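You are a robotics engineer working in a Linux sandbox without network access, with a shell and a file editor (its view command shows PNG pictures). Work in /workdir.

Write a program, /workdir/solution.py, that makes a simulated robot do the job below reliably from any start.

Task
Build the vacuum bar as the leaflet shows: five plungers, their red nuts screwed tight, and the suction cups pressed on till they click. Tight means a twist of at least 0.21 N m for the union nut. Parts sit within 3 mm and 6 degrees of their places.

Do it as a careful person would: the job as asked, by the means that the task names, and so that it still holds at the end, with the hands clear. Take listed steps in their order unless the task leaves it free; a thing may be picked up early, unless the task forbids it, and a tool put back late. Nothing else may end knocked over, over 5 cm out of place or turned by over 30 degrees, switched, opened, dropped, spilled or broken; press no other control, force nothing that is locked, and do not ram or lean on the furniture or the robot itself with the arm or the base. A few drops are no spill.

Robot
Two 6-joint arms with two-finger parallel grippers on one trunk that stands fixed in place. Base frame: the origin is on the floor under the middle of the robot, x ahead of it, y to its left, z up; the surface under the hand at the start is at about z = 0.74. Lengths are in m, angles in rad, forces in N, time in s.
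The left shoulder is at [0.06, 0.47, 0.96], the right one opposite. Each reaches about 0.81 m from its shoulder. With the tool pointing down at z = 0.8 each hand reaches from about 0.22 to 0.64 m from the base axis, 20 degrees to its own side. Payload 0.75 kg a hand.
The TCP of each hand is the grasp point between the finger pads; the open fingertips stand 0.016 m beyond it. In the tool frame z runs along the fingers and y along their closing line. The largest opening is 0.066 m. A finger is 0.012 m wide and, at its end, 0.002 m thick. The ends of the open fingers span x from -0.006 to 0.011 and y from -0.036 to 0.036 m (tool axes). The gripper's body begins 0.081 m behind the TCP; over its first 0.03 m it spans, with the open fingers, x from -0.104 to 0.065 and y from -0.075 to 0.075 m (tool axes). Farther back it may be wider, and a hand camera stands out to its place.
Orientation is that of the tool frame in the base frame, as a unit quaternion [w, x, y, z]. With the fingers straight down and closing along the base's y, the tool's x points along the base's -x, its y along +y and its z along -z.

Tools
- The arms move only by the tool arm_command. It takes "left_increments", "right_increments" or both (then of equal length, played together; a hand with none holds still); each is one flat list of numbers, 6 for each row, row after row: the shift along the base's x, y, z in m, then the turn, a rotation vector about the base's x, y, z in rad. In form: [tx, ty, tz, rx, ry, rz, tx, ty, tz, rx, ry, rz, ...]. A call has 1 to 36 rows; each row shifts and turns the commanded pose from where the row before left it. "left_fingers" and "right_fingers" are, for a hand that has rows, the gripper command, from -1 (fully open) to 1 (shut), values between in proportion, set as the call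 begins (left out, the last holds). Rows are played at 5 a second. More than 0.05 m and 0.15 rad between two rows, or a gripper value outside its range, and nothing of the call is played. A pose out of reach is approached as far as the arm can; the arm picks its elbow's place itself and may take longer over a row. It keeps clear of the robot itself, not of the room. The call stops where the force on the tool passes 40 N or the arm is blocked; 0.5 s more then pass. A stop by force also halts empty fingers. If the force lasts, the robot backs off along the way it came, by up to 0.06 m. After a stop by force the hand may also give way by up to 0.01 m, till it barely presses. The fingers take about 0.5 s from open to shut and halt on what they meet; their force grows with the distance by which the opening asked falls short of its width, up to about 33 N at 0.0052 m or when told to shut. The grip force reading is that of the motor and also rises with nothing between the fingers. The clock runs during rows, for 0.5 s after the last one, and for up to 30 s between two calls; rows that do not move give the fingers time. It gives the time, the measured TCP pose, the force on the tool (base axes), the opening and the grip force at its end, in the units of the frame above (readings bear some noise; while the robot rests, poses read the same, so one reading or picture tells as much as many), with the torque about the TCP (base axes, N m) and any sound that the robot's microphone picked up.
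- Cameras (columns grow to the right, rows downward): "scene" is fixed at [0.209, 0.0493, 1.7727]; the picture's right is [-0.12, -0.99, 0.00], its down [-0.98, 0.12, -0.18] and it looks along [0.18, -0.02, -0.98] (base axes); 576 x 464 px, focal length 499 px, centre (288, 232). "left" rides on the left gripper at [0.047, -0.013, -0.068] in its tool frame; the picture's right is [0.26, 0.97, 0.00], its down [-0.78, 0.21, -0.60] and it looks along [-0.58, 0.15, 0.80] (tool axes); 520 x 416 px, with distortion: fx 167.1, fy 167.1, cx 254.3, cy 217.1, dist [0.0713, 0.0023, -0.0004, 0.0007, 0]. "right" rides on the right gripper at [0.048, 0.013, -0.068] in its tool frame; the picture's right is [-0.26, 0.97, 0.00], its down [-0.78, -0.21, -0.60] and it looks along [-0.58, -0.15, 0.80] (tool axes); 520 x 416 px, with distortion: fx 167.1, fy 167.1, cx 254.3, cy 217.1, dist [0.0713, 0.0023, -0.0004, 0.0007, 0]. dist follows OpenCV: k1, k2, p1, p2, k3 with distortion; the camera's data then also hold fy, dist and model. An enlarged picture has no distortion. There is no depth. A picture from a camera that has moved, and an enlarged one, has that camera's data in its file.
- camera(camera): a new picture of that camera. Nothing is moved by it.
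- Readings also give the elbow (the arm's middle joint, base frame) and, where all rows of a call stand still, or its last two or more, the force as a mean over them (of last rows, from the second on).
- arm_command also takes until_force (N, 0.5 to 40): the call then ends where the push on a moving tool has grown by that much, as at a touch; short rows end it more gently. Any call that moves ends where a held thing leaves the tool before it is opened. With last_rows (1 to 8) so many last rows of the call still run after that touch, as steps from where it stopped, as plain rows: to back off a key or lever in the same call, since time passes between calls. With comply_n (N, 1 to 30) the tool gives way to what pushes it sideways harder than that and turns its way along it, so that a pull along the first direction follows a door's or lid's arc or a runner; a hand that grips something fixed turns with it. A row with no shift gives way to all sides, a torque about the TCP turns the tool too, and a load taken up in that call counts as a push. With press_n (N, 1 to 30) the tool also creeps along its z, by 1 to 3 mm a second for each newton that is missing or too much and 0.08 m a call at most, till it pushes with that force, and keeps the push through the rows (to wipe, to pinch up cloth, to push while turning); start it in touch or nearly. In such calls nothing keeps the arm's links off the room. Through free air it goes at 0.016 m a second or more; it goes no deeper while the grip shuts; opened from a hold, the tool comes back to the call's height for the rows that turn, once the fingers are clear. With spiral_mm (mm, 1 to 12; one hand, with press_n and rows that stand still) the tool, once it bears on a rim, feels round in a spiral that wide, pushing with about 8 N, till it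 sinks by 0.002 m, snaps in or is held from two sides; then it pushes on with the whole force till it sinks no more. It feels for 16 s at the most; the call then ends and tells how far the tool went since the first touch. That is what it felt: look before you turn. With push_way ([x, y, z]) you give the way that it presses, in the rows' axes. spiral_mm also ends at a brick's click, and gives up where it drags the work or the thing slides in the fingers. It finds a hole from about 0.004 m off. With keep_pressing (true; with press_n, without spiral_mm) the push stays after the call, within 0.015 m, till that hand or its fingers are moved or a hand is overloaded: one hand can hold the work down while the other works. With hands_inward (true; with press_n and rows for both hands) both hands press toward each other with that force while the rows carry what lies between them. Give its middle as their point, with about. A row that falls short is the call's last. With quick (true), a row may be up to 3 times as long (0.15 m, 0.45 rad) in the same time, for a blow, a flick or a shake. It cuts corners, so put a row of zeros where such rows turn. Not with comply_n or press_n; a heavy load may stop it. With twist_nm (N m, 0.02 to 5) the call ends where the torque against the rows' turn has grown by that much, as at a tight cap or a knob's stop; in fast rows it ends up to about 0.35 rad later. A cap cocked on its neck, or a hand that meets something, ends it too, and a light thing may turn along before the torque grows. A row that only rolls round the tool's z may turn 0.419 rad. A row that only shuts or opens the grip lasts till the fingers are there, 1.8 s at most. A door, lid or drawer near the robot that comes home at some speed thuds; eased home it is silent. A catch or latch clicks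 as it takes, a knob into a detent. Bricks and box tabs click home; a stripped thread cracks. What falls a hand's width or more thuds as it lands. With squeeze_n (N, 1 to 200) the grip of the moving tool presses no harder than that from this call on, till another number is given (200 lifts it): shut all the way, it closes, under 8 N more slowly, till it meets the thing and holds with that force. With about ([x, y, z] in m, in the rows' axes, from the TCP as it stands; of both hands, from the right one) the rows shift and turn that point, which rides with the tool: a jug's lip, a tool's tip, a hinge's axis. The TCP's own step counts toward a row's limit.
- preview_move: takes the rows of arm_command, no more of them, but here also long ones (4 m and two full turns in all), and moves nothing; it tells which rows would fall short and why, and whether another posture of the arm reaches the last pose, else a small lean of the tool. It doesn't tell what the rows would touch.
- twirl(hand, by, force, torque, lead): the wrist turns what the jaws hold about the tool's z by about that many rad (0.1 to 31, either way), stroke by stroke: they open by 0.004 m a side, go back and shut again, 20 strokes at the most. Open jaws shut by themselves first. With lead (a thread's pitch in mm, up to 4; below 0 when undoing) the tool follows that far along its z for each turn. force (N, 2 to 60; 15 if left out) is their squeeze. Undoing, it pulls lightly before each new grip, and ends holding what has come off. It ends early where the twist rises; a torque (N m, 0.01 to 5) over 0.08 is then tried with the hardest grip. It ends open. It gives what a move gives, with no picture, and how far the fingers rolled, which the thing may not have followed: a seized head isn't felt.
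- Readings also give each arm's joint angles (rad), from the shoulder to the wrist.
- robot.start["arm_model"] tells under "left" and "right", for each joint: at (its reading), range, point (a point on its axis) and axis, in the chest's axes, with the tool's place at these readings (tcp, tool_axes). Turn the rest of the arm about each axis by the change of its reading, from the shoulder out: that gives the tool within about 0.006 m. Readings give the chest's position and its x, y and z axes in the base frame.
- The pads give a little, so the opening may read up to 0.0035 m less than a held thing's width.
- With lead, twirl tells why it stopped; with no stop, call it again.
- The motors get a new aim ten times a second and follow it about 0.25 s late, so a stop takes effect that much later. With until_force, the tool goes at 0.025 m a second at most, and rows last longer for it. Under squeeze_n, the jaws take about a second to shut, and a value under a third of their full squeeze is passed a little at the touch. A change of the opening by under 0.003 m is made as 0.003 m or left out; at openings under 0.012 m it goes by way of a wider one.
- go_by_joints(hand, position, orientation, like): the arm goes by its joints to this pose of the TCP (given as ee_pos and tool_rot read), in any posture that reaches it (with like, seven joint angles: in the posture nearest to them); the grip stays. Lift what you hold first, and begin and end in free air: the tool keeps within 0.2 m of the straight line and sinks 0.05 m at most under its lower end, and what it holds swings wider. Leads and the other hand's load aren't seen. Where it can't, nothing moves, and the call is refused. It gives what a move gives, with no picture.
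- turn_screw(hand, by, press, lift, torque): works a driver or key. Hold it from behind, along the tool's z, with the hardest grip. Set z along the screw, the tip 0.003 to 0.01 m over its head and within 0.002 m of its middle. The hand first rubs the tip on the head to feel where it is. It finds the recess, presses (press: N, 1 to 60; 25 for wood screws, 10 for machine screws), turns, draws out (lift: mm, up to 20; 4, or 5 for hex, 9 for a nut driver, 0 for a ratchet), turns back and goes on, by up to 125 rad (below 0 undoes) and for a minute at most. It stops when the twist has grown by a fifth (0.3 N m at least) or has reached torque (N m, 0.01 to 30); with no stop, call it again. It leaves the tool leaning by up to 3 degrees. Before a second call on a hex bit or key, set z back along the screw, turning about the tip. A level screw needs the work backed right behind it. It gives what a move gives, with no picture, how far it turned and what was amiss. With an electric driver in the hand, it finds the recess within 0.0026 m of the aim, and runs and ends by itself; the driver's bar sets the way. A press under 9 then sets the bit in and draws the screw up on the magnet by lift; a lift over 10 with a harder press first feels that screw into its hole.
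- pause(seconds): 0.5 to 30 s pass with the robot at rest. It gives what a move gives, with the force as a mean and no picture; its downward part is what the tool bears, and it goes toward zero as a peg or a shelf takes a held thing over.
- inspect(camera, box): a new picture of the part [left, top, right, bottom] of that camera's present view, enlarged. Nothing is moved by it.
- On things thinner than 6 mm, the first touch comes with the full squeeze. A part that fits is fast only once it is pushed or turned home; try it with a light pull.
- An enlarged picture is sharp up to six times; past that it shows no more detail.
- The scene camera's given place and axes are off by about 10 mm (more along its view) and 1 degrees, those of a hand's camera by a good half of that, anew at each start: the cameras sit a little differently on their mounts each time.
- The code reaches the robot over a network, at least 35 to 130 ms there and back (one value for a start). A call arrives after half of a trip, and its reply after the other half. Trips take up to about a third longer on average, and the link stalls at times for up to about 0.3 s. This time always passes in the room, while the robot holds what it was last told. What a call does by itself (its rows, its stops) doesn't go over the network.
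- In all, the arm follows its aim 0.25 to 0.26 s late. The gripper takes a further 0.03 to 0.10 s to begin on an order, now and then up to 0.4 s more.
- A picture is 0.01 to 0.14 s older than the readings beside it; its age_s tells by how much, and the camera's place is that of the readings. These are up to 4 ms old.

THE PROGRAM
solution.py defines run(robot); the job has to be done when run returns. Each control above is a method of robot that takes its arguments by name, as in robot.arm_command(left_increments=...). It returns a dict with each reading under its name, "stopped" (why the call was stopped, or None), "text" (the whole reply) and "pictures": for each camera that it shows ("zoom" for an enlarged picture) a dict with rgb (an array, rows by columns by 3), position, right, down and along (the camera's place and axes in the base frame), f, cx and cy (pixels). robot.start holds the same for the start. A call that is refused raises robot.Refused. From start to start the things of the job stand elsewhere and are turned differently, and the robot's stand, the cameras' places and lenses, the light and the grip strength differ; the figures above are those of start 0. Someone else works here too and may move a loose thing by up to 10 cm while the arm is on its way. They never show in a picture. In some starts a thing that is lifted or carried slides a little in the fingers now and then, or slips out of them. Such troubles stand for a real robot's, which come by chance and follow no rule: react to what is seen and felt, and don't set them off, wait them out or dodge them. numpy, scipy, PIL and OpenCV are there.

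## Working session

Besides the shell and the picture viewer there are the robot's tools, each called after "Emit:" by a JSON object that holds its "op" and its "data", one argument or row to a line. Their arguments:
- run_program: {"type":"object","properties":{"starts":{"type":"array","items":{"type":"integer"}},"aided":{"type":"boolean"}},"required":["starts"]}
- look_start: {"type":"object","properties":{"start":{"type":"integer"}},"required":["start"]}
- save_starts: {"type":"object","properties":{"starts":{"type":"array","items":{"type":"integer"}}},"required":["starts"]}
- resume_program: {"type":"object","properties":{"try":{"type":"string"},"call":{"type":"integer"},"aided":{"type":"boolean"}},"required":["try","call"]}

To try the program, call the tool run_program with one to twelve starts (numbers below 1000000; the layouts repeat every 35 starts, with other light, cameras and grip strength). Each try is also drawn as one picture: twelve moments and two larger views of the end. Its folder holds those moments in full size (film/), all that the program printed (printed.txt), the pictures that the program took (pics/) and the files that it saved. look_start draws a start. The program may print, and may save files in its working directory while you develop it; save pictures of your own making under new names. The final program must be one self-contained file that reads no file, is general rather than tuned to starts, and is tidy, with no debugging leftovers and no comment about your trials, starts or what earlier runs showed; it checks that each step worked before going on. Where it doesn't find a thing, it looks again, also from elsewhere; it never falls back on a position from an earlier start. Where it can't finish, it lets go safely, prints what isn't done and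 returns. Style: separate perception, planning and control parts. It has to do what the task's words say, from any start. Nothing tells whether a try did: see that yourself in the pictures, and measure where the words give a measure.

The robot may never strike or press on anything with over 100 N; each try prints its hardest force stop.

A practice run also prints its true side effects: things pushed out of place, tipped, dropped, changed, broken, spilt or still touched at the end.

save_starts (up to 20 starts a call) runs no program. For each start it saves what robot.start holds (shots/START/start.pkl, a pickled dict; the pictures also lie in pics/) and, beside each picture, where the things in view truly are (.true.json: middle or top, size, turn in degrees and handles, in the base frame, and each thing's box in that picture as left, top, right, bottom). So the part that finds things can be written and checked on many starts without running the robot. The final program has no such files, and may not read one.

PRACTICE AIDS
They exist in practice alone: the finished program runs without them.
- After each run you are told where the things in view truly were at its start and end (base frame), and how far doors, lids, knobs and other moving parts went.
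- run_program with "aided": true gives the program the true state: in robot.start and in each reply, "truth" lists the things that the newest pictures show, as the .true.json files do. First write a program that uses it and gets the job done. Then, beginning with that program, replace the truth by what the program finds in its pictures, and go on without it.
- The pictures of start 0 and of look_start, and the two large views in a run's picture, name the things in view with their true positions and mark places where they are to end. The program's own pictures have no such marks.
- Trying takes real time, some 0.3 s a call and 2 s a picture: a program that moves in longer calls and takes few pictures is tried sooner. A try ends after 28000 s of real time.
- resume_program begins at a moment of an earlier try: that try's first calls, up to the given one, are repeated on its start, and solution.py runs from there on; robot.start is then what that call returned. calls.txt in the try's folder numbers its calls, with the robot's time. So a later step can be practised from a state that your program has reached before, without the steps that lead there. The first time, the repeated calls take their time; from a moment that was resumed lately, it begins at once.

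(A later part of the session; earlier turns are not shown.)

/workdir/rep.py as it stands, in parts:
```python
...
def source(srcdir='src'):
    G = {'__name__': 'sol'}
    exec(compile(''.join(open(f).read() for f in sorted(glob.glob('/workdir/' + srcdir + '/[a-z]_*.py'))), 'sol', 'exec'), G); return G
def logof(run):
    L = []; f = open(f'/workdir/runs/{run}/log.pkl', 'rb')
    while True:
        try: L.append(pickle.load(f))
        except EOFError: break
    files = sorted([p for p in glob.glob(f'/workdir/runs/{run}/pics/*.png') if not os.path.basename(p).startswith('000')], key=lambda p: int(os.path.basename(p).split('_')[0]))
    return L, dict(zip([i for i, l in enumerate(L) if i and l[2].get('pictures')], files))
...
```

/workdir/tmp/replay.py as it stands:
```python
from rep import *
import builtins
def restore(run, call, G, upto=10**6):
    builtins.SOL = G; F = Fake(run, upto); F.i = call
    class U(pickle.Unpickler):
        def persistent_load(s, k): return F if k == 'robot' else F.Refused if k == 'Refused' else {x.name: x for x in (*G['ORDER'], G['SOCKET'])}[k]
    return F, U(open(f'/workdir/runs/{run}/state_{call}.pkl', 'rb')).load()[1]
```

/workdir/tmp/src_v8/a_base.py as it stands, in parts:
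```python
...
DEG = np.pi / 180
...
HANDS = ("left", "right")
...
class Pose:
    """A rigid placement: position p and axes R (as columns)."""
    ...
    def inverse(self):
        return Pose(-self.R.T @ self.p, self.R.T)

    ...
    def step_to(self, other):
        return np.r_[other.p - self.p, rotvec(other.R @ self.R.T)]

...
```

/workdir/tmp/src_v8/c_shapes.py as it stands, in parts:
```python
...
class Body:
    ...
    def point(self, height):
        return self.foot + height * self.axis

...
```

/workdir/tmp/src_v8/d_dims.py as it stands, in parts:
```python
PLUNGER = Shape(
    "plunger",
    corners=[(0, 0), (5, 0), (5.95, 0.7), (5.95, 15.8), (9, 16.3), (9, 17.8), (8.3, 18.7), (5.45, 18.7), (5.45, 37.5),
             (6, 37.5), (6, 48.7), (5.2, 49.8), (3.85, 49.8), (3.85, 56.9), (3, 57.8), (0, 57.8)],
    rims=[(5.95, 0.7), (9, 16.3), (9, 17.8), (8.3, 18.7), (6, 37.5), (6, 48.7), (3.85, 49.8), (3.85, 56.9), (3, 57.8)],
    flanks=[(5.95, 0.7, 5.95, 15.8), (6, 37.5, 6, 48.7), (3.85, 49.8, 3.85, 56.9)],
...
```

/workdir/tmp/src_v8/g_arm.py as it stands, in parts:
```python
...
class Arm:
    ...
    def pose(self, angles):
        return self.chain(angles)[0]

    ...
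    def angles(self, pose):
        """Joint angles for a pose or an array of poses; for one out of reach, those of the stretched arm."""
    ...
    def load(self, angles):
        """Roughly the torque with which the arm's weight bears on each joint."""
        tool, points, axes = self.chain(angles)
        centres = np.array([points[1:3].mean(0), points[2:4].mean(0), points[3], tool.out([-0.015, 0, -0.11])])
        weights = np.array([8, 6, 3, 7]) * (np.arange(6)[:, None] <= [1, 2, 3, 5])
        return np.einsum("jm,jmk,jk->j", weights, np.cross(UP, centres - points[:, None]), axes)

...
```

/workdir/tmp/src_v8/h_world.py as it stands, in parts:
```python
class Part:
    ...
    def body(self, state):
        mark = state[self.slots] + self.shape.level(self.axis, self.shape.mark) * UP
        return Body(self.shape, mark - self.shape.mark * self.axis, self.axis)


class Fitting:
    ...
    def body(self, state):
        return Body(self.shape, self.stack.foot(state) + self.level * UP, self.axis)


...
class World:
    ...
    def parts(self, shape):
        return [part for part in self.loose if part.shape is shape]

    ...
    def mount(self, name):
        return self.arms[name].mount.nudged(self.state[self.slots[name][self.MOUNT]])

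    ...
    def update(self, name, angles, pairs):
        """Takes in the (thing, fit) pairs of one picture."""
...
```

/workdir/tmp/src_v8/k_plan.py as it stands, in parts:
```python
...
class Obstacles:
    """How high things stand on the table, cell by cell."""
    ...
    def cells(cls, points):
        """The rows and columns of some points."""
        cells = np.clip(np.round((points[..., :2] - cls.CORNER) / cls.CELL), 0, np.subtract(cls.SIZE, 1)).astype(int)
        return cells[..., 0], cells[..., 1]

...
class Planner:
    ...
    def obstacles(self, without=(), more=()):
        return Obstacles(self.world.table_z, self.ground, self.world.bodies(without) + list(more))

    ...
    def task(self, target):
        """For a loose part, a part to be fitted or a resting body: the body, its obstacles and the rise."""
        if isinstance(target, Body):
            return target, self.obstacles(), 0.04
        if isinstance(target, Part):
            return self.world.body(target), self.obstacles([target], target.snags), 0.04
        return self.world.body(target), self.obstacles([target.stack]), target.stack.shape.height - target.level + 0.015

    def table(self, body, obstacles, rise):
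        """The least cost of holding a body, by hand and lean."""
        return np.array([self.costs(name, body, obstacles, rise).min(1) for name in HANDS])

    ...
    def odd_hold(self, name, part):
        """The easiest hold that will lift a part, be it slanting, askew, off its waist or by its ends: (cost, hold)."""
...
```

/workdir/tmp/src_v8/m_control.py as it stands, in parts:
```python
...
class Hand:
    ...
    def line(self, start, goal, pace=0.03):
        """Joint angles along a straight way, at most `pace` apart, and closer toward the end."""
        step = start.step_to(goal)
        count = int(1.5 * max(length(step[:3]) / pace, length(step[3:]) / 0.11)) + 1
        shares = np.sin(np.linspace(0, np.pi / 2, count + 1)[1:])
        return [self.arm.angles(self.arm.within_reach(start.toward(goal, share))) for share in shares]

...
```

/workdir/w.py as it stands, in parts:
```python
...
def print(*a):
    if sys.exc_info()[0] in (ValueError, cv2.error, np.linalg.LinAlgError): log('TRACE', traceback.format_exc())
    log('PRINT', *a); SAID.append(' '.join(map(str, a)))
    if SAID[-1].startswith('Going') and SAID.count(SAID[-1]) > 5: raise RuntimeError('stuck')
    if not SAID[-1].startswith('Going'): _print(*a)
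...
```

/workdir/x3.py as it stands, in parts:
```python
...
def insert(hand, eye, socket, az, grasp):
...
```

```bash
cd /workdir; cat > tmp/t41.py <<'E'
from rep import *
np.set_printoptions(precision=4)
L,pics=logof('023_start124')
for i in range(78,91):
    n,k,r=L[i]; p=list(r['pictures'].values())
    print(i,n,k,np.array(p[0]['position']),np.array(p[0]['along']),p[0]['f'],p[0]['cx'],p[0]['cy'], [(t['centre'],t['yaw']) for t in r['truth'] if t['name']=='vacuum bar'])
a,b=(cv2.imread(pics[i]) for i in (78,85))
print(cv2.phaseCorrelate(np.float32(a[40:200,30:300,1]),np.float32(b[40:200,30:300,1])), cv2.phaseCorrelate(np.float32(a[180:400,60:400,1]),np.float32(b[180:400,60:400,1])))
cv2.imwrite('tmp/m.png',np.hstack([a,b,cv2.absdiff(a,b)*3]))
print(L[77][2]['text'])
E
./py tmp/t41.py
```

```text
78 camera {'camera': 'right'} [0.2977 0.0273 0.9955] [ 0.6079  0.6234 -0.4917] 167.1 254.3 217.1 [([0.542, 0.133, 0.773], -97.0)]
79 inspect {'camera': 'right', 'box': [72, 105, 262, 257]} [0.2977 0.0274 0.9956] [ 0.608   0.6235 -0.4916] 469.8 487.2 305.4 [([0.542, 0.133, 0.773], -97.0)]
80 inspect {'camera': 'right', 'box': [93, 190, 179, 259]} [0.2978 0.0274 0.9958] [ 0.6081  0.6237 -0.4912] 1027.6 956.1 163.8 [([0.542, 0.133, 0.773], -97.0)]
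81 inspect {'camera': 'right', 'box': [69, 190, 155, 260]} [0.2976 0.0273 0.9966] [ 0.6086  0.6244 -0.4898] 1021.9 1082.2 161.5 [([0.542, 0.133, 0.773], -97.0)]
82 inspect {'camera': 'right', 'box': [0, 180, 87, 249]} [0.298  0.0274 0.9973] [ 0.6088  0.6255 -0.488 ] 1077.0 1489.0 224.0 [([0.542, 0.133, 0.773], -97.0)]
83 inspect {'camera': 'right', 'box': [285, 174, 372, 244]} [0.2981 0.0282 0.9992] [ 0.611   0.6289 -0.4808] 1002.0 -172.4 256.5 [([0.542, 0.133, 0.773], -97.0)]
84 inspect {'camera': 'right', 'box': [224, 164, 311, 234]} [0.2981 0.0282 0.9995] [ 0.6111  0.6293 -0.4802] 1002.0 182.1 315.9 [([0.542, 0.133, 0.773], -97.0)]
85 camera {'camera': 'right'} [0.2981 0.0281 0.9999] [ 0.6111  0.6296 -0.4797] 167.1 254.3 217.1 [([0.542, 0.133, 0.773], -97.0)]
86 inspect {'camera': 'right', 'box': [72, 115, 214, 228]} [0.2981 0.0281 1.    ] [ 0.6111  0.6296 -0.4797] 634.2 656.5 376.1 [([0.542, 0.133, 0.773], -97.0)]
87 inspect {'camera': 'right', 'box': [67, 187, 154, 256]} [0.2981 0.0281 1.0001] [ 0.6112  0.6297 -0.4795] 1038.1 1103.4 182.0 [([0.542, 0.133, 0.773], -97.0)]
88 inspect {'camera': 'right', 'box': [91, 186, 178, 256]} [0.2981 0.0281 1.0004] [ 0.6113  0.6301 -0.4789] 1013.0 954.2 185.4 [([0.542, 0.133, 0.773], -97.0)]
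89 inspect {'camera': 'right', 'box': [0, 176, 87, 245]} [0.2982 0.0282 1.0008] [ 0.6112  0.6304 -0.4785] 1077.0 1488.6 247.9 [([0.542, 0.133, 0.773], -97.0)]
90 inspect {'camera': 'right', 'box': [280, 173, 366, 242]} [0.2982 0.0282 1.0011] [ 0.6113  0.6308 -0.4779] 1016.3 -147.0 266.1 [([0.542, 0.133, 0.773], -97.0)]
((2.015101041608375, 1.1098803182808865), 0.06846179520642316) ((0.12285862487831878, 0.7394387558740192), 0.39721687269799505)
t: 100.6
left_ee_pos: [0.2974, 0.5192, 1.0516]
left_tool_rot: [0.109, 0.002, 0.994, 0.009]
left_contact_force: [0.3, -0.3, 0.1]
left_mean force: [0.64, 0.13, -0.1]
left_wrist_torque: [0.03, 0.0, 0.02]
left_finger_gap: 0.066
left_finger_force: 0.0
left_joint angles: [-0.232, -0.531, 0.0, 2.108, 0.033, 1.347, -0.241]
left_elbow: [-0.038, 0.4469, 1.2492]
right_ee_pos: [0.3486, 0.0788, 0.9534]
right_tool_rot: [0.182, -0.441, 0.871, 0.119]
right_contact_force: [0.6, 2.3, -4.4]
right_mean force: [0.76, 2.01, -4.93]
right_wrist_torque: [0.11, -0.13, 0.0]
right_finger_gap: 0.018
right_finger_force: 0.1
right_joint angles: [1.093, 0.688, 0.0, 0.949, -0.021, 1.068, 0.161]
right_elbow: [0.1689, -0.26, 1.1539]
right joints allow a turn about the tool's z of: [2.793, -3.142]
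chest position: [0.0, 0.0002, 0.9599]
chest axes: [[1.0, 0.0, 0.0], [0.0, 1.0, 0.0], [0.0, 0.0, 1.0]]
```

View /workdir/tmp/m.png

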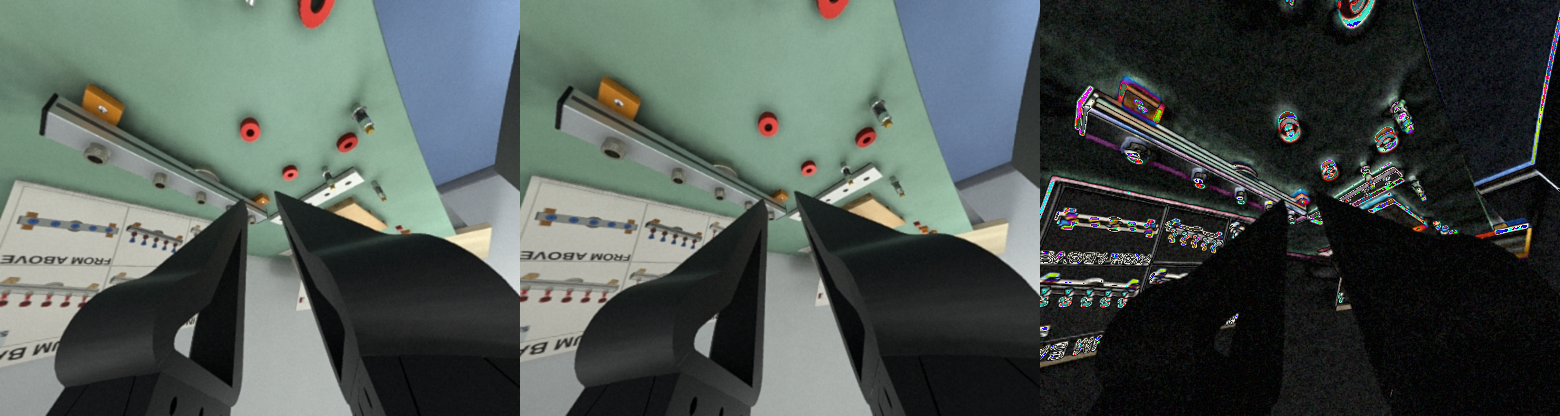

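```bash
cd /workdir; cat > tmp/t42.py <<'E'
from rep import *
from scipy.spatial.transform import Rotation as Ro
G=source('src'); Pose=G['Pose']
def cam(p): return Pose(p['position'],Ro.from_matrix(np.array([p['right'],p['down'],p['along']]).T).as_matrix())
rows=[]
for run in sys.argv[1:]:
    L,_=logof(run); st=L[0][2]; arms={h:G['Arm'](st,h) for h in('left','right')}; last=st; first={}; k=0
    for i,(n,kw,r) in enumerate(L):
        if n=='arm_command': last=r; first={}; k=0
        elif n in('camera','inspect'):
            h=kw['camera']; a=arms[h]; c=cam(list(r['pictures'].values())[0]); tool=c@a.mount.inverse()
            q=np.array(last[h+'_joint angles'])[a.JOINTS]*a.mirror; fk=a.pose(q)
            w,x,y,z=last[h+'_tool_rot']; ee=Pose(last[h+'_ee_pos'],Ro.from_quat([x,y,z,w]).as_matrix())
            first.setdefault(h,tool); k+=1
            rows.append((run,i,k,fk.step_to(tool),ee.step_to(tool),first[h].step_to(tool),fk.step_to(ee),G['wrap'](a.angles(tool)-a.angles(ee)),G['wrap'](a.angles(tool)-a.angles(first[h]))))
K=np.array([r[2] for r in rows])
for name,j in (('pic-fk',3),('pic-ee',4),('pic-first',5),('ee-fk',6)):
    D=np.array([r[j] for r in rows]); d=np.linalg.norm(D[:,:3],axis=1)*1000; t=np.linalg.norm(D[:,3:],axis=1)*1000
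    for lab,m in (('1',K==1),('2',K==2),('3-4',(K>2)&(K<5)),('5+',K>=5)):
        print(name,lab,m.sum(),'mm',np.percentile(d[m],[50,90,99,100]).round(2).tolist(),'mrad',np.percentile(t[m],[50,90,99,100]).round(1).tolist())
pickle.dump(rows,open('tmp/creep.pkl','wb'))
D=np.array([r[7] for r in rows])*1000
print('joint pic-ee rms',D.std(0), np.percentile(np.abs(D),99,axis=0))
E
./py tmp/t42.py $(ls -d runs/023_start* | xargs -n1 basename)
```

```text
pic-fk 1 2795 mm [0.9, 1.78, 2.64, 13.83] mrad [1.9, 3.4, 5.3, 22.0]
pic-fk 2 600 mm [0.85, 1.81, 3.07, 17.06] mrad [1.9, 3.2, 5.4, 29.8]
pic-fk 3-4 519 mm [0.95, 1.95, 3.21, 17.06] mrad [2.0, 3.9, 5.5, 29.8]
pic-fk 5+ 264 mm [1.14, 2.08, 6.4, 7.43] mrad [2.2, 4.7, 13.8, 15.6]
pic-ee 1 2795 mm [0.73, 1.65, 2.4, 13.37] mrad [1.6, 2.9, 4.6, 21.5]
pic-ee 2 600 mm [0.71, 1.59, 2.92, 16.62] mrad [1.5, 2.9, 5.4, 29.2]
pic-ee 3-4 519 mm [0.79, 1.78, 2.94, 16.63] mrad [1.6, 3.4, 6.4, 29.1]
pic-ee 5+ 264 mm [1.04, 1.88, 6.18, 7.2] mrad [1.8, 4.2, 12.5, 14.4]
pic-first 1 2795 mm [0.0, 0.0, 0.0, 0.0] mrad [0.0, 0.0, 0.0, 0.0]
pic-first 2 600 mm [0.01, 0.17, 0.82, 3.32] mrad [0.1, 0.4, 2.5, 8.2]
pic-first 3-4 519 mm [0.18, 0.55, 1.37, 3.33] mrad [0.3, 1.4, 3.2, 8.2]
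pic-first 5+ 264 mm [0.63, 1.59, 5.95, 6.97] mrad [1.2, 3.4, 14.8, 16.7]
ee-fk 1 2795 mm [0.53, 0.87, 1.2, 1.53] mrad [2.0, 3.2, 4.2, 5.3]
ee-fk 2 600 mm [0.51, 0.84, 1.11, 1.36] mrad [2.0, 3.2, 4.1, 5.1]
ee-fk 3-4 519 mm [0.52, 0.87, 1.15, 1.29] mrad [2.0, 3.2, 4.1, 5.1]
ee-fk 5+ 264 mm [0.55, 0.84, 1.1, 1.18] mrad [1.8, 3.2, 3.6, 3.6]
joint pic-ee rms [1.4 3.1 6.  1.7 3.1 2.5] [ 3.9 10.1 20.4  4.7 10.2  8.5]
```

```bash
cd /workdir; ./lg 023_start124 466 560 175 | grep -v "sight_held\|get_clear\|recover"
```

```text
[466] . l t639 n15 p [537.8 53.3 870.1] e [6.3 -1.4 37.0] az 50 F [13.7 -7.6 9.7] T -0.10 gap 10.6 REACH 
[466] lower_plunger -> False 
[466] l.line_up(Stack(1,0),.)
[467] . l t640 n3 p [537.5 54.0 871.2] e [5.6 -1.1 17.1] az 50 F [15.4 -8.6 12.8] T 0.05 gap 10.6 REACH 
[468] sight Stack(1,0) True 0.33/1.00 rel [-3.9 5.1 -85.5] chg [0.0 0.0 0.0]
[469] . l t643 n4 p [538.7 55.7 870.9] e [5.3 1.0 25.8] az 50 F [6.7 -1.9 23.4] T 0.02 gap 10.6 REACH 
[470] sight Stack(1,0) True 0.34/1.00 rel [-5.1 3.3 -85.2] chg [0.0 0.0 0.0]
[470] line_up -> False 
[470] l.line_up(Stack(1,0),.)
[471] . l t647 n3 p [540.3 56.5 870.8] e [6.0 2.6 16.7] az 51 F [-1.1 4.5 34.5] T 0.17 gap 10.6 
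[472] sight Stack(1,0) True 0.36/1.00 rel [-6.6 2.5 -85.1] chg [0.0 0.0 0.0]
[473] . l t651 n4 p [541.8 56.6 871.4] e [7.1 3.7 26.3] az 51 F [1.9 -2.2 1.6] T -0.02 gap 10.6 stopped in row 4 (left hand): the force on the tool passed its limit at 40 N (t
[473] PRINT Going on after: the left arm stopped: stopped in row 4 (left hand): the force on the tool passed its limit at 40 N (the readings are from after the stop); the comm
[474] . l t654 n5 p [537.7 57.0 923.3] e [-3.4 -2.5 -1.7] az 51 F [0.4 -0.2 -6.2] T -0.08 gap 10.6 
[474] l.set_down()
[475] . l t656 n25 p [539.3 61.5 929.7] e [66.6 143.7 139.6] az 47 F [-6.6 8.1 0.0] T 0.12 gap 10.6 REACH 
[477] . l t658 n36 p [538.9 59.6 931.0] e [67.3 142.2 157.4] az 47 F [0.5 0.2 1.5] T 0.01 gap 10.6 REACH 
[477] PRINT Going on after: a plunger couldn't be brought down to the table
[478] . l t659 n3 p [537.6 60.2 929.0] e [-1.3 -0.4 -2.0] az 47 F [-0.1 -1.1 1.6] T 0.09 gap 10.6 
[478] l.set_down()
[479] . l t660 n19 p [527.6 50.7 921.4] e [-5.6 278.2 131.3] az 45 F [-7.0 7.5 0.2] T 0.03 gap 10.6 REACH 
[481] . l t662 n36 p [520.9 40.6 923.0] e [-9.0 266.1 149.4] az 44 F [2.2 -3.3 1.7] T -0.06 gap 10.6 REACH 
[481] PRINT Going on after: a plunger couldn't be brought down to the table
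[482] . l t664 n3 p [520.0 42.1 921.3] e [-1.6 0.4 -3.0] az 44 F [1.1 -2.2 -1.6] T -0.13 gap 10.6 
[482] l.set_down()
[483] . l t669 n22 p [391.8 -1.4 786.9] e [0.7 -3.2 -3.2] az 115 F [-0.2 -1.0 1.5] T -0.00 gap 10.6 
[485] . l t672 n6 p [394.9 1.2 775.1] e [-0.9 0.6 1.5] az 115 F [-2.5 6.2 3.8] T 0.06 gap 10.6 
[486] . l t673 n1 p [394.4 2.2 772.7] e [-1.1 -0.2 -2.4] az 115 F [4.5 -12.7 -5.0] T -0.04 gap 10.6 
[487] . l t675 n3 p [394.2 2.5 771.5] az 115 F [0.8 -1.9 -0.6] T -0.03 gap 28.6 squeeze_n=200
[488] . l t677 n9 p [394.1 6.8 893.4] e [-4.0 1.3 -1.4] az 115 F [1.2 -1.2 -4.9] T 0.02 gap 28.6 
[489] sight Part(plunger) False 0.18/0.28 rel [0.1 -5.7 -155.8] chg [0.0 0.0 0.0]
[489] PRINT Going on after: a plunger isn't where it was
[490] . l t678 n1 p [394.0 7.1 892.3] e [-0.4 -0.0 -1.2] az 115 F [4.5 -13.8 -0.9] T -0.05 gap 28.6 
[491] . l t680 n3 p [394.0 7.1 892.3] az 115 F [1.4 -6.3 -0.6] T -0.01 gap 46.6 squeeze_n=200
[492] . l t682 n3 p [393.5 8.8 897.6] e [-1.7 0.1 2.8] az 116 F [3.3 -9.6 -4.4] T -0.04 gap 46.6 
[492] l.look_on(Stack(1,0))
[493] sight Stack(1,1) True 0.65/1.00 rel [139.4 54.9 -110.8] chg [-0.7 4.7 1.1]
[493] CHECKPOINT t 682 [1, 1, 0, 0, 0]
[496] l.adopt(.) -> None Body(plunger,[406.5 7.2 748.9],[51.7 24.1 -5.6]) 0.47
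[496] l.scan() -> None nncpnnnccccppp bar [541.8 129.3 83.4] True off [0.2 0.7 -0.4 -0.5 0.4 0.1] tz 738.2
[496] .rescue(plunger) -> None 
[496] .next_move(plunger,(Stack(2,0),Stack(3,0),Stack(4,0))) -> (left,-0.2618,Part(plunger),Fit(plunger,3,1.9)) 
[496] l.pick(Part(plunger),-0.2618)
[497] . l t691 n21 p [355.7 473.7 897.6] e [21.2 -4.5 3.9] az 94 F [9.0 -0.3 -1.7] T 0.04 gap 27.6 REACH 
[499] l.scan() -> None nncpnnnccccppp bar [541.6 129.2 83.4] True off [0.2 0.6 -0.4 -0.6 0.4 0.2] tz 738.0
[500] sight Part(plunger) True 0.57/1.00 rel [-21.8 6.9 -160.5] chg [0.3 -0.0 0.0]
[501] . l t694 n9 p [355.7 474.4 898.4] e [21.2 -4.3 99.4] az 95 F [8.6 -0.7 -0.9] T -0.01 gap 27.6 REACH 
[502] sight Part(plunger) True 0.54/1.00 rel [-21.5 4.9 -160.6] chg [-0.5 -0.2 -0.2]
[502] l.feel_down(Pose([340.0 479.9 799.5]),Part(plunger))
[503] . l t694 n17 p [353.5 475.7 897.6] e [19.0 -3.1 108.6] az 95 F [8.8 -0.8 -0.4] T 0.01 gap 27.6 REACH 
[503] PRINT Going on after: a plunger is out of reach
[504] . l t695 n1 p [354.3 476.1 899.6] e [0.8 0.5 1.9] az 95 F [8.8 -0.5 -0.5] T -0.04 gap 27.6 
[505] . l t698 n3 p [354.3 476.1 899.6] az 95 F [3.6 -0.6 0.3] T -0.01 gap 45.6 squeeze_n=200
[506] . l t699 n3 p [356.5 476.0 901.3] e [2.3 -0.0 1.7] az 95 F [8.8 -0.5 -1.0] T 0.05 gap 45.6 
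[506] CHECKPOINT t 699 [1, 1, 0, 0, 0]
[509] l.scan() -> None nncpnnnccccppp bar [541.7 129.2 83.4] False off [0.2 0.6 -0.4 -0.6 0.4 0.2] tz 738.0
[510] . l t702 n17 p [358.6 480.8 903.4] e [-39.3 -77.6 -56.7] az 92 F [6.3 -1.4 -2.4] T 0.02 gap 45.6 REACH 
[512] l.scan() -> None nncpnnnccccppp bar [541.7 129.1 83.4] False off [0.2 0.5 -0.4 -0.6 0.4 0.2] tz 738.0
[513] . l t705 n10 p [395.3 481.3 916.6] e [-112.4 -19.7 -48.0] az 93 F [-6.2 -0.5 -0.9] T -0.01 gap 45.6 REACH 
[514] l.scan() -> None nncpnnnccccppp bar [541.7 129.1 83.4] False off [0.2 0.5 -0.4 -0.6 0.4 0.2] tz 738.0
[515] . l t709 n16 p [496.9 377.5 965.0] e [4.3 0.3 0.4] az 170 F [-9.0 3.3 -2.2] T -0.05 gap 45.6 
[516] l.scan() -> None nncpnnnccccppp bar [541.7 129.1 83.4] False off [0.2 0.5 -0.4 -0.6 0.4 0.2] tz 738.0
[517] . l t712 n25 p [504.9 381.7 953.2] e [-34.0 -46.4 -1.9] az 134 F [3.5 -1.7 3.5] T 0.05 gap 45.6 REACH 
[518] l.scan() -> None nncpnnnccccppp bar [541.7 129.1 83.4] False off [0.2 0.5 -0.4 -0.6 0.4 0.2] tz 738.0
[519] . l t715 n17 p [546.6 323.5 949.5] e [-23.4 24.2 -4.5] az 92 F [8.4 -3.1 -0.1] T -0.07 gap 45.6 REACH 
[521] l.scan() -> None nncpnnnccccppp bar [541.5 129.1 83.3] True off [0.2 0.5 -0.4 -0.6 0.4 0.1] tz 738.0
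[521] .rescue(plunger) -> None 
[521] .next_move(plunger,(Stack(2,0),Stack(3,0),Stack(4,0))) -> (left,-0.3491,Part(plunger),Fit(plunger,2,1.9)) 
[521] l.pick(Part(plunger),-0.3491)
[522] . l t720 n9 p [455.0 419.1 917.4] e [128.5 -39.9 23.6] az 94 F [9.7 -1.3 -2.1] T -0.04 gap 27.6 REACH 
[524] l.scan() -> None nncpnnnccccppp bar [541.6 129.2 83.3] True off [0.2 0.5 -0.4 -0.6 0.5 0.2] tz 738.1
[525] sight Part(plunger) True 0.41/0.61 rel [-120.3 60.3 -179.9] chg [0.1 -0.1 -0.2]
[526] . l t722 n11 p [407.8 451.3 912.3] e [75.4 -21.0 113.2] az 94 F [7.4 -0.7 -1.1] T 0.02 gap 27.6 REACH 
[527] sight Part(plunger) True 0.58/1.00 rel [-71.7 27.8 -173.6] chg [1.4 -0.3 0.7]
[527] l.feel_down(Pose([341.1 479.9 799.0]),Part(plunger))
[528] . l t724 n20 p [379.8 464.7 910.2] e [45.9 -11.8 121.1] az 94 F [7.6 -1.1 -0.9] T 0.01 gap 27.6 REACH 
[528] PRINT Going on after: a plunger is out of reach
[529] . l t724 n1 p [377.3 465.5 911.7] e [-2.5 0.7 1.5] az 94 F [6.7 -1.9 -2.6] T -0.00 gap 27.6 
[530] . l t727 n3 p [378.1 465.5 912.5] az 94 F [4.1 -1.2 1.2] T -0.03 gap 45.6 squeeze_n=200
[531] . l t728 n3 p [378.4 465.6 914.4] e [0.3 0.2 1.9] az 94 F [6.2 0.0 -2.2] T 0.04 gap 45.6 
[531] CHECKPOINT t 728 [1, 1, 0, 0, 0]
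[533] l.scan() -> None nncpnnnccccppp bar [541.6 129.4 83.4] False off [0.2 0.5 -0.4 -0.6 0.4 0.1] tz 738.1
[534] . l t730 n17 p [378.9 469.0 918.7] e [-15.5 -89.8 -41.4] az 92 F [6.8 -1.2 -1.3] T 0.05 gap 45.6 REACH 
[535] l.scan() -> None nncpnnnccccppp bar [541.6 129.4 83.3] False off [0.2 0.5 -0.4 -0.6 0.4 0.1] tz 738.1
[536] . l t732 n9 p [413.7 474.4 930.8] e [-93.4 -28.4 -33.8] az 92 F [-7.0 -0.1 1.2] T 0.04 gap 45.6 REACH 
[537] l.scan() -> None nncpnnnccccppp bar [541.6 129.4 83.3] False off [0.2 0.5 -0.4 -0.6 0.4 0.1] tz 738.1
[538] . l t736 n15 p [497.3 377.5 964.3] e [4.7 0.4 -0.3] az 170 F [-7.7 2.6 -2.2] T -0.03 gap 45.6 
[539] l.scan() -> None nncpnnnccccppp bar [541.6 129.4 83.3] False off [0.2 0.5 -0.4 -0.6 0.4 0.1] tz 738.1
[540] . l t739 n25 p [508.7 381.9 955.1] e [-30.4 -45.3 -0.0] az 134 F [2.4 -0.9 3.1] T 0.01 gap 45.6 REACH 
[541] l.scan() -> None nncpnnnccccppp bar [541.6 129.4 83.3] False off [0.2 0.5 -0.4 -0.6 0.4 0.1] tz 738.1
[542] . l t742 n17 p [548.7 318.4 947.7] e [-19.9 19.8 -6.2] az 88 F [11.0 -3.5 0.0] T 0.05 gap 45.6 REACH 
[544] l.scan() -> None nncpnnnccccppp bar [541.5 129.4 83.3] True off [0.2 0.5 -0.4 -0.6 0.4 0.1] tz 738.1
[544] .rescue(plunger) -> None 
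[544] .next_move(plunger,(Stack(2,0),Stack(3,0),Stack(4,0))) -> (left,0.2618,Part(plunger),Fit(plunger,3,1.9)) 
[544] l.pick(Part(plunger),0.2618)
[545] . l t748 n16 p [533.0 318.1 951.5] e [147.9 41.2 57.7] az 79 F [9.8 -4.2 -1.0] T -0.02 gap 27.6 REACH 
[547] l.scan() -> None nncpnnnccccppp bar [541.4 129.4 83.3] True off [0.2 0.5 -0.4 -0.6 0.4 0.1] tz 738.1
[548] . l t749 n20 p [522.3 319.3 956.7] e [137.3 39.5 157.6] az 74 F [10.3 -2.3 -1.2] T -0.02 gap 27.6 REACH 
[548] l.feel_down(Pose([379.8 328.7 800.8]),Part(plunger))
[549] . l t750 n34 p [519.6 317.2 955.6] e [135.1 37.5 166.6] az 74 F [10.5 -2.8 -1.1] T 0.04 gap 27.6 REACH 
[549] PRINT Going on after: a plunger is out of reach
[550] . l t751 n1 p [518.7 316.9 958.7] e [-0.7 -0.6 3.1] az 74 F [7.5 -2.7 -1.3] T 0.01 gap 27.6 
[551] . l t753 n3 p [518.5 316.9 959.1] az 74 F [0.8 0.0 0.7] T 0.01 gap 45.6 squeeze_n=200
[552] . l t754 n3 p [518.7 316.5 963.6] e [0.4 -0.4 4.5] az 73 F [10.1 -3.4 0.9] T -0.02 gap 45.6 
[552] CHECKPOINT t 754 [1, 1, 0, 0, 0]
[554] l.scan() -> None nncpnnnccccppp bar [541.3 129.4 83.3] True off [0.2 0.5 -0.4 -0.6 0.4 0.1] tz 738.0
[554] .rescue(plunger) -> None 
[554] .next_move(plunger,(Stack(2,0),Stack(3,0),Stack(4,0))) -> (left,0.4363,Part(plunger),Fit(plunger,2,1.9)) 
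[554] l.pick(Part(plunger),0.4363)
[555] . l t758 n16 p [517.7 315.8 964.6] e [133.7 36.0 70.1] az 73 F [9.5 -3.4 0.2] T 0.04 gap 27.6 REACH 
[557] l.scan() -> None nncpnnnccccppp bar [541.2 129.4 83.2] True off [0.2 0.5 -0.4 -0.6 0.4 0.1] tz 738.0
[558] . l t760 n21 p [517.6 314.2 964.7] e [134.1 35.0 165.7] az 73 F [4.9 -2.3 -1.5] T 0.00 gap 27.6 REACH 
[558] l.feel_down(Pose([380.0 330.8 800.5]),Part(plunger))
[559] . l t761 n36 p [517.6 314.3 966.6] e [134.1 35.0 177.6] az 73 F [9.7 -4.2 0.7] T -0.06 gap 27.6 REACH 
[559] PRINT Going on after: a plunger is out of reach
[560] . l t762 n1 p [516.4 313.3 969.8] e [-0.9 -1.3 3.2] az 73 F [9.2 -3.0 0.7] T -0.09 gap 27.6 
```

```bash
cd /workdir; cat > tmp/t43.py <<'E'
from rep import *
L,_=logof(sys.argv[1])
print(np.array(L[0][2]['arm_model']['left']['range']).round(2).tolist())
for i in map(int,sys.argv[3:]):
    n,k,r=L[i]
    if n!='arm_command': continue
    h=sys.argv[2]
    print(i,r[h+'_joint angles'],[l[:330] for l in r['text'].split('\n') if 'reach' in l or 'short' in l])
E
./py tmp/t43.py 023_start124 left 443 445 462 464 466 467 469 474 475 477 479 483 488 492 497 501 503 504 510 513 515 517 519 522 526 545 548 555
```

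```text
[[-3.05, 3.05], [-1.82, 1.22], [0.0, 0.0], [0.03, 3.11], [-3.05, 3.05], [-1.83, 2.2], [-3.05, 3.05]]
445 [0.52, 0.311, 0.0, 1.401, -0.012, 1.419, 1.559] []
466 [0.726, 0.604, 0.0, 1.602, 0.326, -0.038, -0.314] ["left hand out of reach, approached as far as the arm can: row 1 (row 1: the arm can't take that pose from this posture; short by 0.009 m and 0.0 rad)"]
467 [0.726, 0.6, 0.0, 1.606, 0.349, -0.04, -0.333] ["left hand out of reach, approached as far as the arm can: row 1 (row 1: the arm can't take that pose from this posture; short by 0.007 m and 0.035 rad)"]
469 [0.724, 0.6, 0.0, 1.607, 0.431, -0.042, -0.417] ["left hand out of reach, approached as far as the arm can: row 3 (row 3: the arm can't take that pose from this posture; short by 0.004 m and 0.0 rad)"]
474 [0.73, 0.501, 0.0, 1.573, 2.782, -0.103, -2.777] []
475 [0.735, 0.51, 0.0, 1.454, 2.923, -0.347, -3.056] ['left hand out of reach, approached as far as the arm can: row 6 (row 6: joint 6 at its end (1 is at the shoulder); short by 0.003 m and 0.07 rad)']
477 [0.737, 0.51, 0.0, 1.452, 2.927, -0.344, -3.06] ['left hand out of reach, approached as far as the arm can: row 1 (row 1: joint 6 at its end (1 is at the shoulder); short by 0.012 m and 0.14 rad)']
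479 [0.761, 0.524, 0.0, 1.443, 2.932, -0.375, -3.063] ['left hand out of reach, approached as far as the arm can: row 2 (row 2: joint 6 at its end (1 is at the shoulder); short by 0.011 m and 0.052 rad)']
483 [1.255, 1.112, 0.0, 0.869, 2.204, -1.398, -1.169] []
488 [1.246, 0.908, 0.0, 0.902, 2.22, -1.501, -1.316] []
492 [1.246, 0.899, 0.0, 0.906, 2.22, -1.51, -1.316] []
497 [0.044, 0.082, 0.0, 2.009, 3.056, -1.279, -2.978] ['left hand out of reach, approached as far as the arm can: row 20 (row 20: joint 4 at its end (1 is at the shoulder); short by 0.019 m and 0.087 rad)']
501 [0.037, 0.075, 0.0, 2.016, 3.058, -1.271, -2.986] ['left hand out of reach, approached as far as the arm can: row 2 (row 2: joint 4 at its end (1 is at the shoulder); short by 0.009 m and 0.052 rad)']
503 [0.033, 0.07, 0.0, 2.026, 3.058, -1.267, -2.99] ['left hand out of reach, approached as far as the arm can: row 1 (row 1: joint 4 at its end (1 is at the shoulder); short by 0.018 m and 0.105 rad)']
504 [0.03, 0.063, 0.0, 2.026, 3.06, -1.265, -2.993] []
510 [0.014, 0.042, 0.0, 2.032, 3.06, -1.239, -3.054] ['left hand out of reach, approached as far as the arm can: row 2 (row 2: joint 4, 6 at its end (1 is at the shoulder); short by 0.005 m and 0.052 rad)']
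513 [0.009, 0.068, 0.0, 1.939, 3.063, -1.211, -3.061] ['left hand out of reach, approached as far as the arm can: row 3 (row 3: joint 4, 6 at its end (1 is at the shoulder); short by 0.013 m and 0.035 rad)']
515 [0.293, 0.321, 0.0, 1.419, 2.946, -1.424, -1.426] []
517 [0.227, 0.323, 0.0, 1.447, 3.06, -1.339, -2.131] ['left hand out of reach, approached as far as the arm can: row 7 (row 7: joint 4 at its end (1 is at the shoulder); short by 0.001 m and 0.07 rad)']
519 [0.318, 0.295, 0.0, 1.546, 3.06, -0.939, -2.754] ['left hand out of reach, approached as far as the arm can: row 12 (row 12: joint 4 at its end (1 is at the shoulder); short by 0.003 m and 0.052 rad)']
522 [0.164, 0.175, 0.0, 1.789, 3.06, -1.129, -2.887] ['left hand out of reach, approached as far as the arm can: row 5 (row 5: joint 4 at its end (1 is at the shoulder); short by 0.019 m and 0.07 rad)']
526 [0.096, 0.115, 0.0, 1.894, 3.06, -1.213, -2.941] ['left hand out of reach, approached as far as the arm can: row 3 (row 3: joint 4 at its end (1 is at the shoulder); short by 0.011 m and 0.052 rad)']
545 [0.337, 0.243, 0.0, 1.623, 3.06, -0.887, -2.958] ['left hand out of reach, approached as far as the arm can: row 3 (row 3: joint 4 at its end (1 is at the shoulder); short by 0.005 m and 0.07 rad)']
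548 [0.342, 0.202, 0.0, 1.665, 3.061, -0.881, -3.054] ['left hand out of reach, approached as far as the arm can: row 3 (row 3: joint 4, 6 at its end (1 is at the shoulder); short by 0.012 m and 0.122 rad)']
555 [0.353, 0.173, 0.0, 1.684, 3.058, -0.871, -3.056] ['left hand out of reach, approached as far as the arm can: row 2 (row 2: joint 4, 6 at its end (1 is at the shoulder); short by 0.01 m and 0.087 rad)']
```

```bash
cd /workdir; ./lg 023_start110 150 300 170 | grep -v "^\[[0-9]*\] \. \|sight_held\|get_clear\|recover\|feel_down" | head -90; ./lg 023_start112 712 735 170 | grep -v "get_clear\|recover"
```

```text
[150] sight Stack(1,0) True 0.60/1.00 rel [4.6 2.1 -104.6] chg [-0.7 0.1 -0.3]
[150] l.line_up(Stack(1,0),.)
[152] sight Stack(1,0) True 0.58/0.95 rel [-1.4 -2.0 -76.4] chg [0.5 -0.3 0.6]
[154] sight Stack(1,0) True 0.54/0.85 rel [-1.6 -1.4 -66.1] chg [0.4 0.2 0.1]
[154] line_up -> True 
[154] l.lower_plunger(Fit(plunger,1,1.9),.)
[156] lower_plunger -> True 
[156] l.leave(Fit(plunger,1,1.9))
[159] sight Stack(1,1) True 0.67/1.00 rel [-0.2 0.3 -46.0] chg [0.1 -0.1 0.0]
[160] CHECKPOINT t 215 [0, 1, 1, 0, 0]
[160] .rescue(plunger) -> None 
[160] .next_move(plunger,(Stack(0,0),Stack(3,0),Stack(4,0))) -> (right,0.5236,Part(plunger),Fit(plunger,0,1.9)) 
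[161] r.pick(Part(plunger),0.5236)
[163] r.scan() -> None nnnnccccpcnpp bar [498.0 86.1 89.8] True off [-0.3 0.3 -0.3 1.1 0.5 -3.1] tz 739.6
[164] sight Part(plunger) True 0.54/1.00 rel [1.1 2.7 -153.5] chg [-1.6 1.2 0.1]
[166] sight Part(plunger) True 0.59/1.00 rel [-0.3 -0.8 -61.2] chg [0.6 -0.4 1.0]
[171] r.fit(Stack(0,0))
[173] sight Stack(0,0) True 0.61/1.00 rel [0.4 0.3 -104.6] chg [0.1 0.3 0.2]
[173] r.line_up(Stack(0,0),.)
[175] sight Stack(0,0) True 0.60/0.91 rel [-1.0 -0.5 -72.2] chg [0.4 -0.0 0.3]
[177] sight Stack(0,0) True 0.55/0.84 rel [0.4 -0.7 -63.8] chg [0.0 0.0 0.1]
[177] line_up -> True 
[177] r.lower_plunger(Fit(plunger,0,1.9),.)
[179] lower_plunger -> True 
[179] r.leave(Fit(plunger,0,1.9))
[182] sight Stack(0,1) True 0.69/1.00 rel [0.1 -0.3 -43.4] chg [-0.3 0.2 -0.1]
[183] CHECKPOINT t 253 [1, 1, 1, 0, 0]
[183] .rescue(plunger) -> None 
[183] .next_move(plunger,(Stack(3,0),Stack(4,0))) -> (left,-0.08727,Part(plunger),Fit(plunger,4,1.9)) 
[184] l.pick(Part(plunger),-0.08727)
[187] l.scan() -> None nnnncccccnpp bar [497.8 86.6 89.8] True off [0.8 -0.2 0.5 -0.5 0.4 3.0] tz 739.6
[188] sight Part(plunger) True 0.65/1.00 rel [1.7 -0.5 -153.4] chg [0.9 -0.3 -0.1]
[190] sight Part(plunger) True 0.66/1.00 rel [0.9 -0.5 -60.6] chg [1.0 -0.4 0.9]
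[195] l.fit(Stack(4,0))
[197] sight Stack(4,0) True 0.58/1.00 rel [0.7 3.8 -106.0] chg [0.3 0.8 0.0]
[197] l.line_up(Stack(4,0),.)
[199] sight Stack(4,0) True 0.56/0.79 rel [0.4 -1.5 -74.2] chg [0.1 0.1 0.1]
[201] sight Stack(4,0) True 0.58/0.76 rel [-0.3 -0.1 -63.7] chg [0.3 0.4 0.1]
[201] line_up -> True 
[201] l.lower_plunger(Fit(plunger,4,1.9),.)
[203] lower_plunger -> True 
[203] l.leave(Fit(plunger,4,1.9))
[206] sight Stack(4,1) True 0.67/1.00 rel [0.0 -0.7 -42.3] chg [0.0 0.4 -0.1]
[207] CHECKPOINT t 287 [1, 1, 1, 0, 1]
[207] .rescue(plunger) -> None 
[207] .next_move(plunger,(Stack(3,0))) -> None 
[210] l.scan() -> None nnnncccccnp bar [498.6 87.4 89.7] True off [0.8 -0.0 0.6 -0.6 0.3 3.0] tz 739.1
[211] sight Part(plunger) True 0.58/1.00 rel [111.7 -49.1 -162.2] chg [0.5 1.2 0.5]
[211] PRINT Going on after: no plunger can be brought to a free socket
[214] CHECKPOINT t 298 [1, 1, 1, 0, 1]
[215] l.scan() -> None nnnncccccnp bar [498.9 86.9 89.7] False off [0.8 0.0 0.6 -0.6 0.2 3.0] tz 738.9
[217] l.scan() -> None nnnncccccnp bar [498.9 86.8 89.7] False off [0.8 -0.0 0.6 -0.6 0.2 3.0] tz 738.8
[219] l.scan() -> None nnnncccccnp bar [498.9 86.8 89.7] False off [0.8 -0.0 0.6 -0.6 0.2 3.0] tz 738.8
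[223] l.scan() -> None nnnncccccnp bar [498.7 86.2 89.7] True off [0.8 0.0 0.6 -0.6 0.2 3.0] tz 738.7
[223] .rescue(plunger) -> None 
[223] .next_move(plunger,(Stack(3,0))) -> None 
[226] l.scan() -> None nnnncccccnp bar [498.8 86.1 89.7] True off [0.8 0.0 0.6 -0.6 0.1 3.0] tz 738.5
[227] sight Part(plunger) True 0.55/1.00 rel [111.3 -47.2 -162.6] chg [-0.0 -0.0 -0.0]
[227] PRINT Going on after: no plunger can be brought to a free socket
[228] CHECKPOINT t 322 [1, 1, 1, 0, 1]
[229] l.scan() -> None nnnncccccnp bar [498.8 86.2 89.7] False off [0.8 0.0 0.6 -0.6 0.1 3.0] tz 738.4
[231] l.scan() -> None nnnncccccnp bar [498.9 86.2 89.7] False off [0.8 0.0 0.6 -0.6 0.1 3.0] tz 738.4
[233] l.scan() -> None nnnncccccnp bar [498.9 86.2 89.7] False off [0.8 0.0 0.6 -0.6 0.1 3.0] tz 738.4
[237] l.scan() -> None nnnncccccnp bar [498.8 85.9 89.7] True off [0.8 0.0 0.6 -0.6 0.1 3.1] tz 738.4
[237] .rescue(plunger) -> None 
[237] .next_move(plunger,(Stack(3,0))) -> None 
[239] l.scan() -> None nnnncccccnp bar [498.8 85.9 89.7] True off [0.8 0.0 0.6 -0.6 0.1 3.1] tz 738.3
[240] sight Part(plunger) True 0.56/1.00 rel [112.2 -47.4 -161.0] chg [0.1 0.0 0.2]
[240] PRINT Going on after: no plunger can be brought to a free socket
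[241] CHECKPOINT t 344 [1, 1, 1, 0, 1]
[242] l.scan() -> None nnnncccccnp bar [498.8 85.9 89.7] False off [0.8 0.1 0.6 -0.7 0.1 3.1] tz 738.3
[244] l.scan() -> None nnnncccccnp bar [498.9 85.8 89.7] False off [0.9 0.1 0.6 -0.6 0.1 3.1] tz 738.3
[246] l.scan() -> None nnnncccccnp bar [498.9 85.8 89.7] False off [0.9 0.1 0.6 -0.6 0.1 3.1] tz 738.3
[250] l.scan() -> None nnnncccccnp bar [498.8 85.7 89.7] True off [0.9 0.1 0.6 -0.6 0.0 3.0] tz 738.3
[250] .rescue(plunger) -> None 
[250] .next_move(plunger,(Stack(3,0))) -> None 
[253] l.scan() -> None nnnncccccnp bar [498.8 85.7 89.7] True off [0.9 0.1 0.6 -0.6 0.0 3.1] tz 738.3
[254] sight Part(plunger) True 0.56/1.00 rel [109.9 -49.1 -161.7] chg [0.1 0.1 0.2]
[254] PRINT Going on after: no plunger can be brought to a free socket
[255] CHECKPOINT t 368 [1, 1, 1, 0, 1]
[257] l.scan() -> None nnnncccccnp bar [498.8 85.7 89.7] False off [0.9 0.1 0.6 -0.7 0.0 3.1] tz 738.2
[259] l.scan() -> None nnnncccccnp bar [498.8 85.7 89.7] False off [0.9 0.1 0.6 -0.7 0.0 3.1] tz 738.3
[261] l.scan() -> None nnnncccccnp bar [498.8 85.7 89.7] False off [0.9 0.1 0.6 -0.7 0.0 3.1] tz 738.3
[265] l.scan() -> None nnnncccccnp bar [498.8 85.6 89.7] True off [0.9 0.1 0.6 -0.7 -0.0 3.0] tz 738.3
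[265] .rescue(plunger) -> (left,None,Part(plunger),None) 
[265] l.pick(Part(plunger),None)
[268] l.scan() -> None nnnncccccnp bar [498.8 85.6 89.7] True off [0.9 0.1 0.6 -0.7 -0.0 3.0] tz 738.3
[270] sight Part(plunger) True 0.56/1.00 rel [5.0 26.5 -15.7] chg [0.7 -0.4 0.8]
[275] l.set_down(None)
[281] CHECKPOINT t 411 [1, 1, 1, 0, 1]
[712] . l t1057 n23 p [295.4 -120.9 893.5] e [-1.6 -2.7 -3.3] az -30 F [-8.1 9.9 0.5] T -0.05 gap 46.4 
[713] l.scan() -> None ccc bar [419.0 117.4 92.9] True off [0.2 0.0 0.3 -1.5 -1.4 0.9] tz 739.7
[714] . l t1060 n7 p [299.5 -118.7 769.7] e [-1.1 1.9 -1.0] az -30 F [-7.2 10.0 3.8] T -0.17 gap 46.4 
[715] sight Part(cup) True 0.72/1.00 rel [-7.2 -15.8 -19.3] chg [0.6 -1.8 0.0]
[715] l.feel_down(Pose([301.7 -115.2 769.9]),Part(cup))
[716] . l t1062 n2 p [302.2 -121.6 759.7] e [2.0 3.1 -1.0] az -26 F [3.4 -4.1 0.2] T -0.13 gap 46.4 
[716] l.feel_down(Pose([301.7 -115.2 761.9]),Part(cup))
[717] . l t1062 n2 p [300.5 -121.1 754.9] e [0.6 2.0 2.2] az -26 F [-3.5 6.2 4.0] T -0.02 gap 46.4 
[718] . l t1063 n1 p [299.5 -121.6 753.6] e [0.4 0.9 0.9] az -26 F [-0.9 1.6 2.3] T 0.07 gap 46.4 
[719] . l t1066 n6 p [298.9 -121.1 751.8] az -26 F [-1.9 2.4 3.2] T 0.04 gap 24.6 squeeze_n=12
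[720] . l t1068 n10 p [298.8 -120.5 896.4] e [-0.5 0.3 -0.5] az -26 F [1.0 -0.6 -4.8] T 0.04 gap 24.6 
[721] l.sight_held() -> True pinch [-1.2 0.1 1.9] axis [-30.0 -0.6] sq 0.11 tilt [24.1 51.1] 0.71/0.76
[721] l.fit(Stack(4,2))
[722] . l t1074 n24 p [411.3 256.5 910.9] e [-0.0 -0.7 2.2] az 65 F [8.2 -4.6 -2.1] T -0.01 gap 24.6 
[723] l.sight_held(.,(Stack(4,2))) -> True pinch [-1.3 -0.2 0.7] axis [-34.6 1.8] sq 0.11 tilt [-3.5 4.6] 0.77/0.76
[723] sight Stack(4,2) False nofit rel [0.5 0.6 -123.2] chg [0.0 0.0 0.0]
[724] l.scan() -> None cc bar [418.9 117.3 92.9] True off [0.2 0.0 0.4 -1.5 -1.4 0.9] tz 739.7
[725] . l t1077 n5 p [410.0 257.6 906.9] e [-1.0 -0.6 -0.9] az 60 F [-11.0 6.6 -0.1] T -0.08 gap 24.6 
[726] l.sight_held(.,(Stack(4,2))) -> True pinch [-1.0 -0.4 0.9] axis [-31.3 3.1] sq 0.11 tilt [3.5 -1.0] 0.77/0.77
[726] sight Stack(4,2) False nofit rel [1.7 -0.5 -119.1] chg [0.0 0.0 0.0]
[727] l.scan() -> None cc bar [418.9 117.3 92.9] True off [0.2 0.0 0.4 -1.5 -1.4 0.9] tz 739.7
[727] PRINT Going on after: the bar isn't where it was
[728] . l t1079 n3 p [410.3 257.4 906.4] e [0.4 0.0 -0.5] az 60 F [-2.5 1.3 0.7] T -0.03 gap 24.6 
[728] l.set_down()
[729] . l t1084 n17 p [315.8 223.6 767.5] e [-1.3 0.3 -2.5] az 5 F [-2.8 5.0 3.1] T 0.02 gap 24.6 
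[730] l.sight_held() -> True pinch [-1.1 -0.4 0.8] axis [-32.6 3.3] sq 0.11 tilt [0.2 1.2] 0.78/0.77
[731] . l t1086 n6 p [316.0 222.4 754.3] e [-0.1 -0.2 0.7] az 5 F [-3.5 3.6 5.4] T 0.03 gap 24.6 
[732] . l t1087 n1 p [316.0 222.4 754.3] e [0.0 0.0 0.0] az 5 F [2.1 -4.2 -1.5] T 0.01 gap 24.6 
[733] . l t1089 n3 p [316.3 222.0 755.0] az 5 F [1.2 -1.9 -1.2] T -0.02 gap 42.4 squeeze_n=200
[734] . l t1092 n10 p [316.9 221.9 898.9] e [0.5 0.5 2.0] az 6 F [0.8 -0.4 -5.5] T 0.02 gap 42.4 
[735] sight Part(cup) True 0.79/1.00 rel [-1.3 0.3 -159.1] chg [-0.2 0.2 0.0]
[735] CHECKPOINT t 1092 [3, 3, 2, 2, 2]
```

```bash
cd /workdir; cat > tmp/t44.py <<'E'
import pickle, numpy as np
np.set_printoptions(precision=1, suppress=True, linewidth=200)
rows=pickle.load(open('tmp/creep.pkl','rb'))
for r in rows:
    if r[2]==1 and np.linalg.norm(r[3][:3])>.0032: print(r[0],r[1],r[3]*1000)
print()
big={}
for r in rows:
    if np.linalg.norm(r[5][:3])>.002: big[r[0],r[1]-r[2]]=(r[2],r[5]*1000,r[8]*1000)
for k,v in big.items(): print(k,*v)
E
./py tmp/t44.py; cat > tmp/t45.py <<'E'
import sys; sys.path.insert(0,'tmp')
from replay import *
G=source('src'); globals().update(G)
for run,call in (('023_start110',207),('023_start110',255)):
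    F,job=restore(run,call,G); w=job.world; pl=job.planner; pl.unrest=0
    for p in w.parts(PLUNGER):
        b=w.body(p); print(b.foot*1000,b.axis/DEG, [pl.odd_hold(h,p)[0] for h in HANDS], pl.table(*pl.task(p)).min())
        ob=pl.obstacles([p]); im=cv2.applyColorMap(np.uint8(np.clip(ob.heights/.15,0,1)*255),cv2.COLORMAP_JET); im[ob.heights<0]=255; im[ob.heights==-.5]=180
        r,c=Obstacles.cells(np.array([b.foot,b.point(.058)])); cv2.line(im,(int(c[0]),int(r[0])),(int(c[1]),int(r[1])),(0,0,0),3)
        cv2.imwrite(f'tmp/o{call}.png',im[::-1,::-1])
cv2.imwrite('tmp/m.png',np.hstack([cv2.imread('tmp/o207.png'),cv2.imread('tmp/o255.png')]))
E
./py tmp/t45.py
```

```text
023_start124 343 [ -7.9 -11.3  -0.3  -2.8   2.5 -21.7]

('023_start106', 6) 15 [-0.5  0.6  1.9 -2.1 -2.6 -0.9] [-0.4 -5.5  2.7  0.9 -0.5  0.3]
('023_start110', 816) 5 [-0.1  0.6  2.   1.  -2.9  0.1] [ 1.1 -2.4 -1.4 -1.1  0.8  1.1]
('023_start122', 6) 15 [-0.4  0.7  3.2 -4.1 -4.6 -0.6] [-0.4 -7.4  1.7  1.5 -0.3  0. ]
('023_start124', 77) 13 [ 0.8  1.5  6.8 15.2 -7.1  0.1] [-0.2 -7.7 -4.1  0.8 -5.  -0.3]
('023_start124', 342) 3 [-1.4 -2.9  0.6 -3.7 -0.1 -7.3] [-4.  -0.2 -2.5 -1.1 -3.6  1.5]
[711.3 180.4 750.3] [-10.1 -56.1  -5.6] [inf, inf] inf
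[712.6 180.1 749. ] [-10.4 -56.1  -5.6] [inf, inf] inf
```

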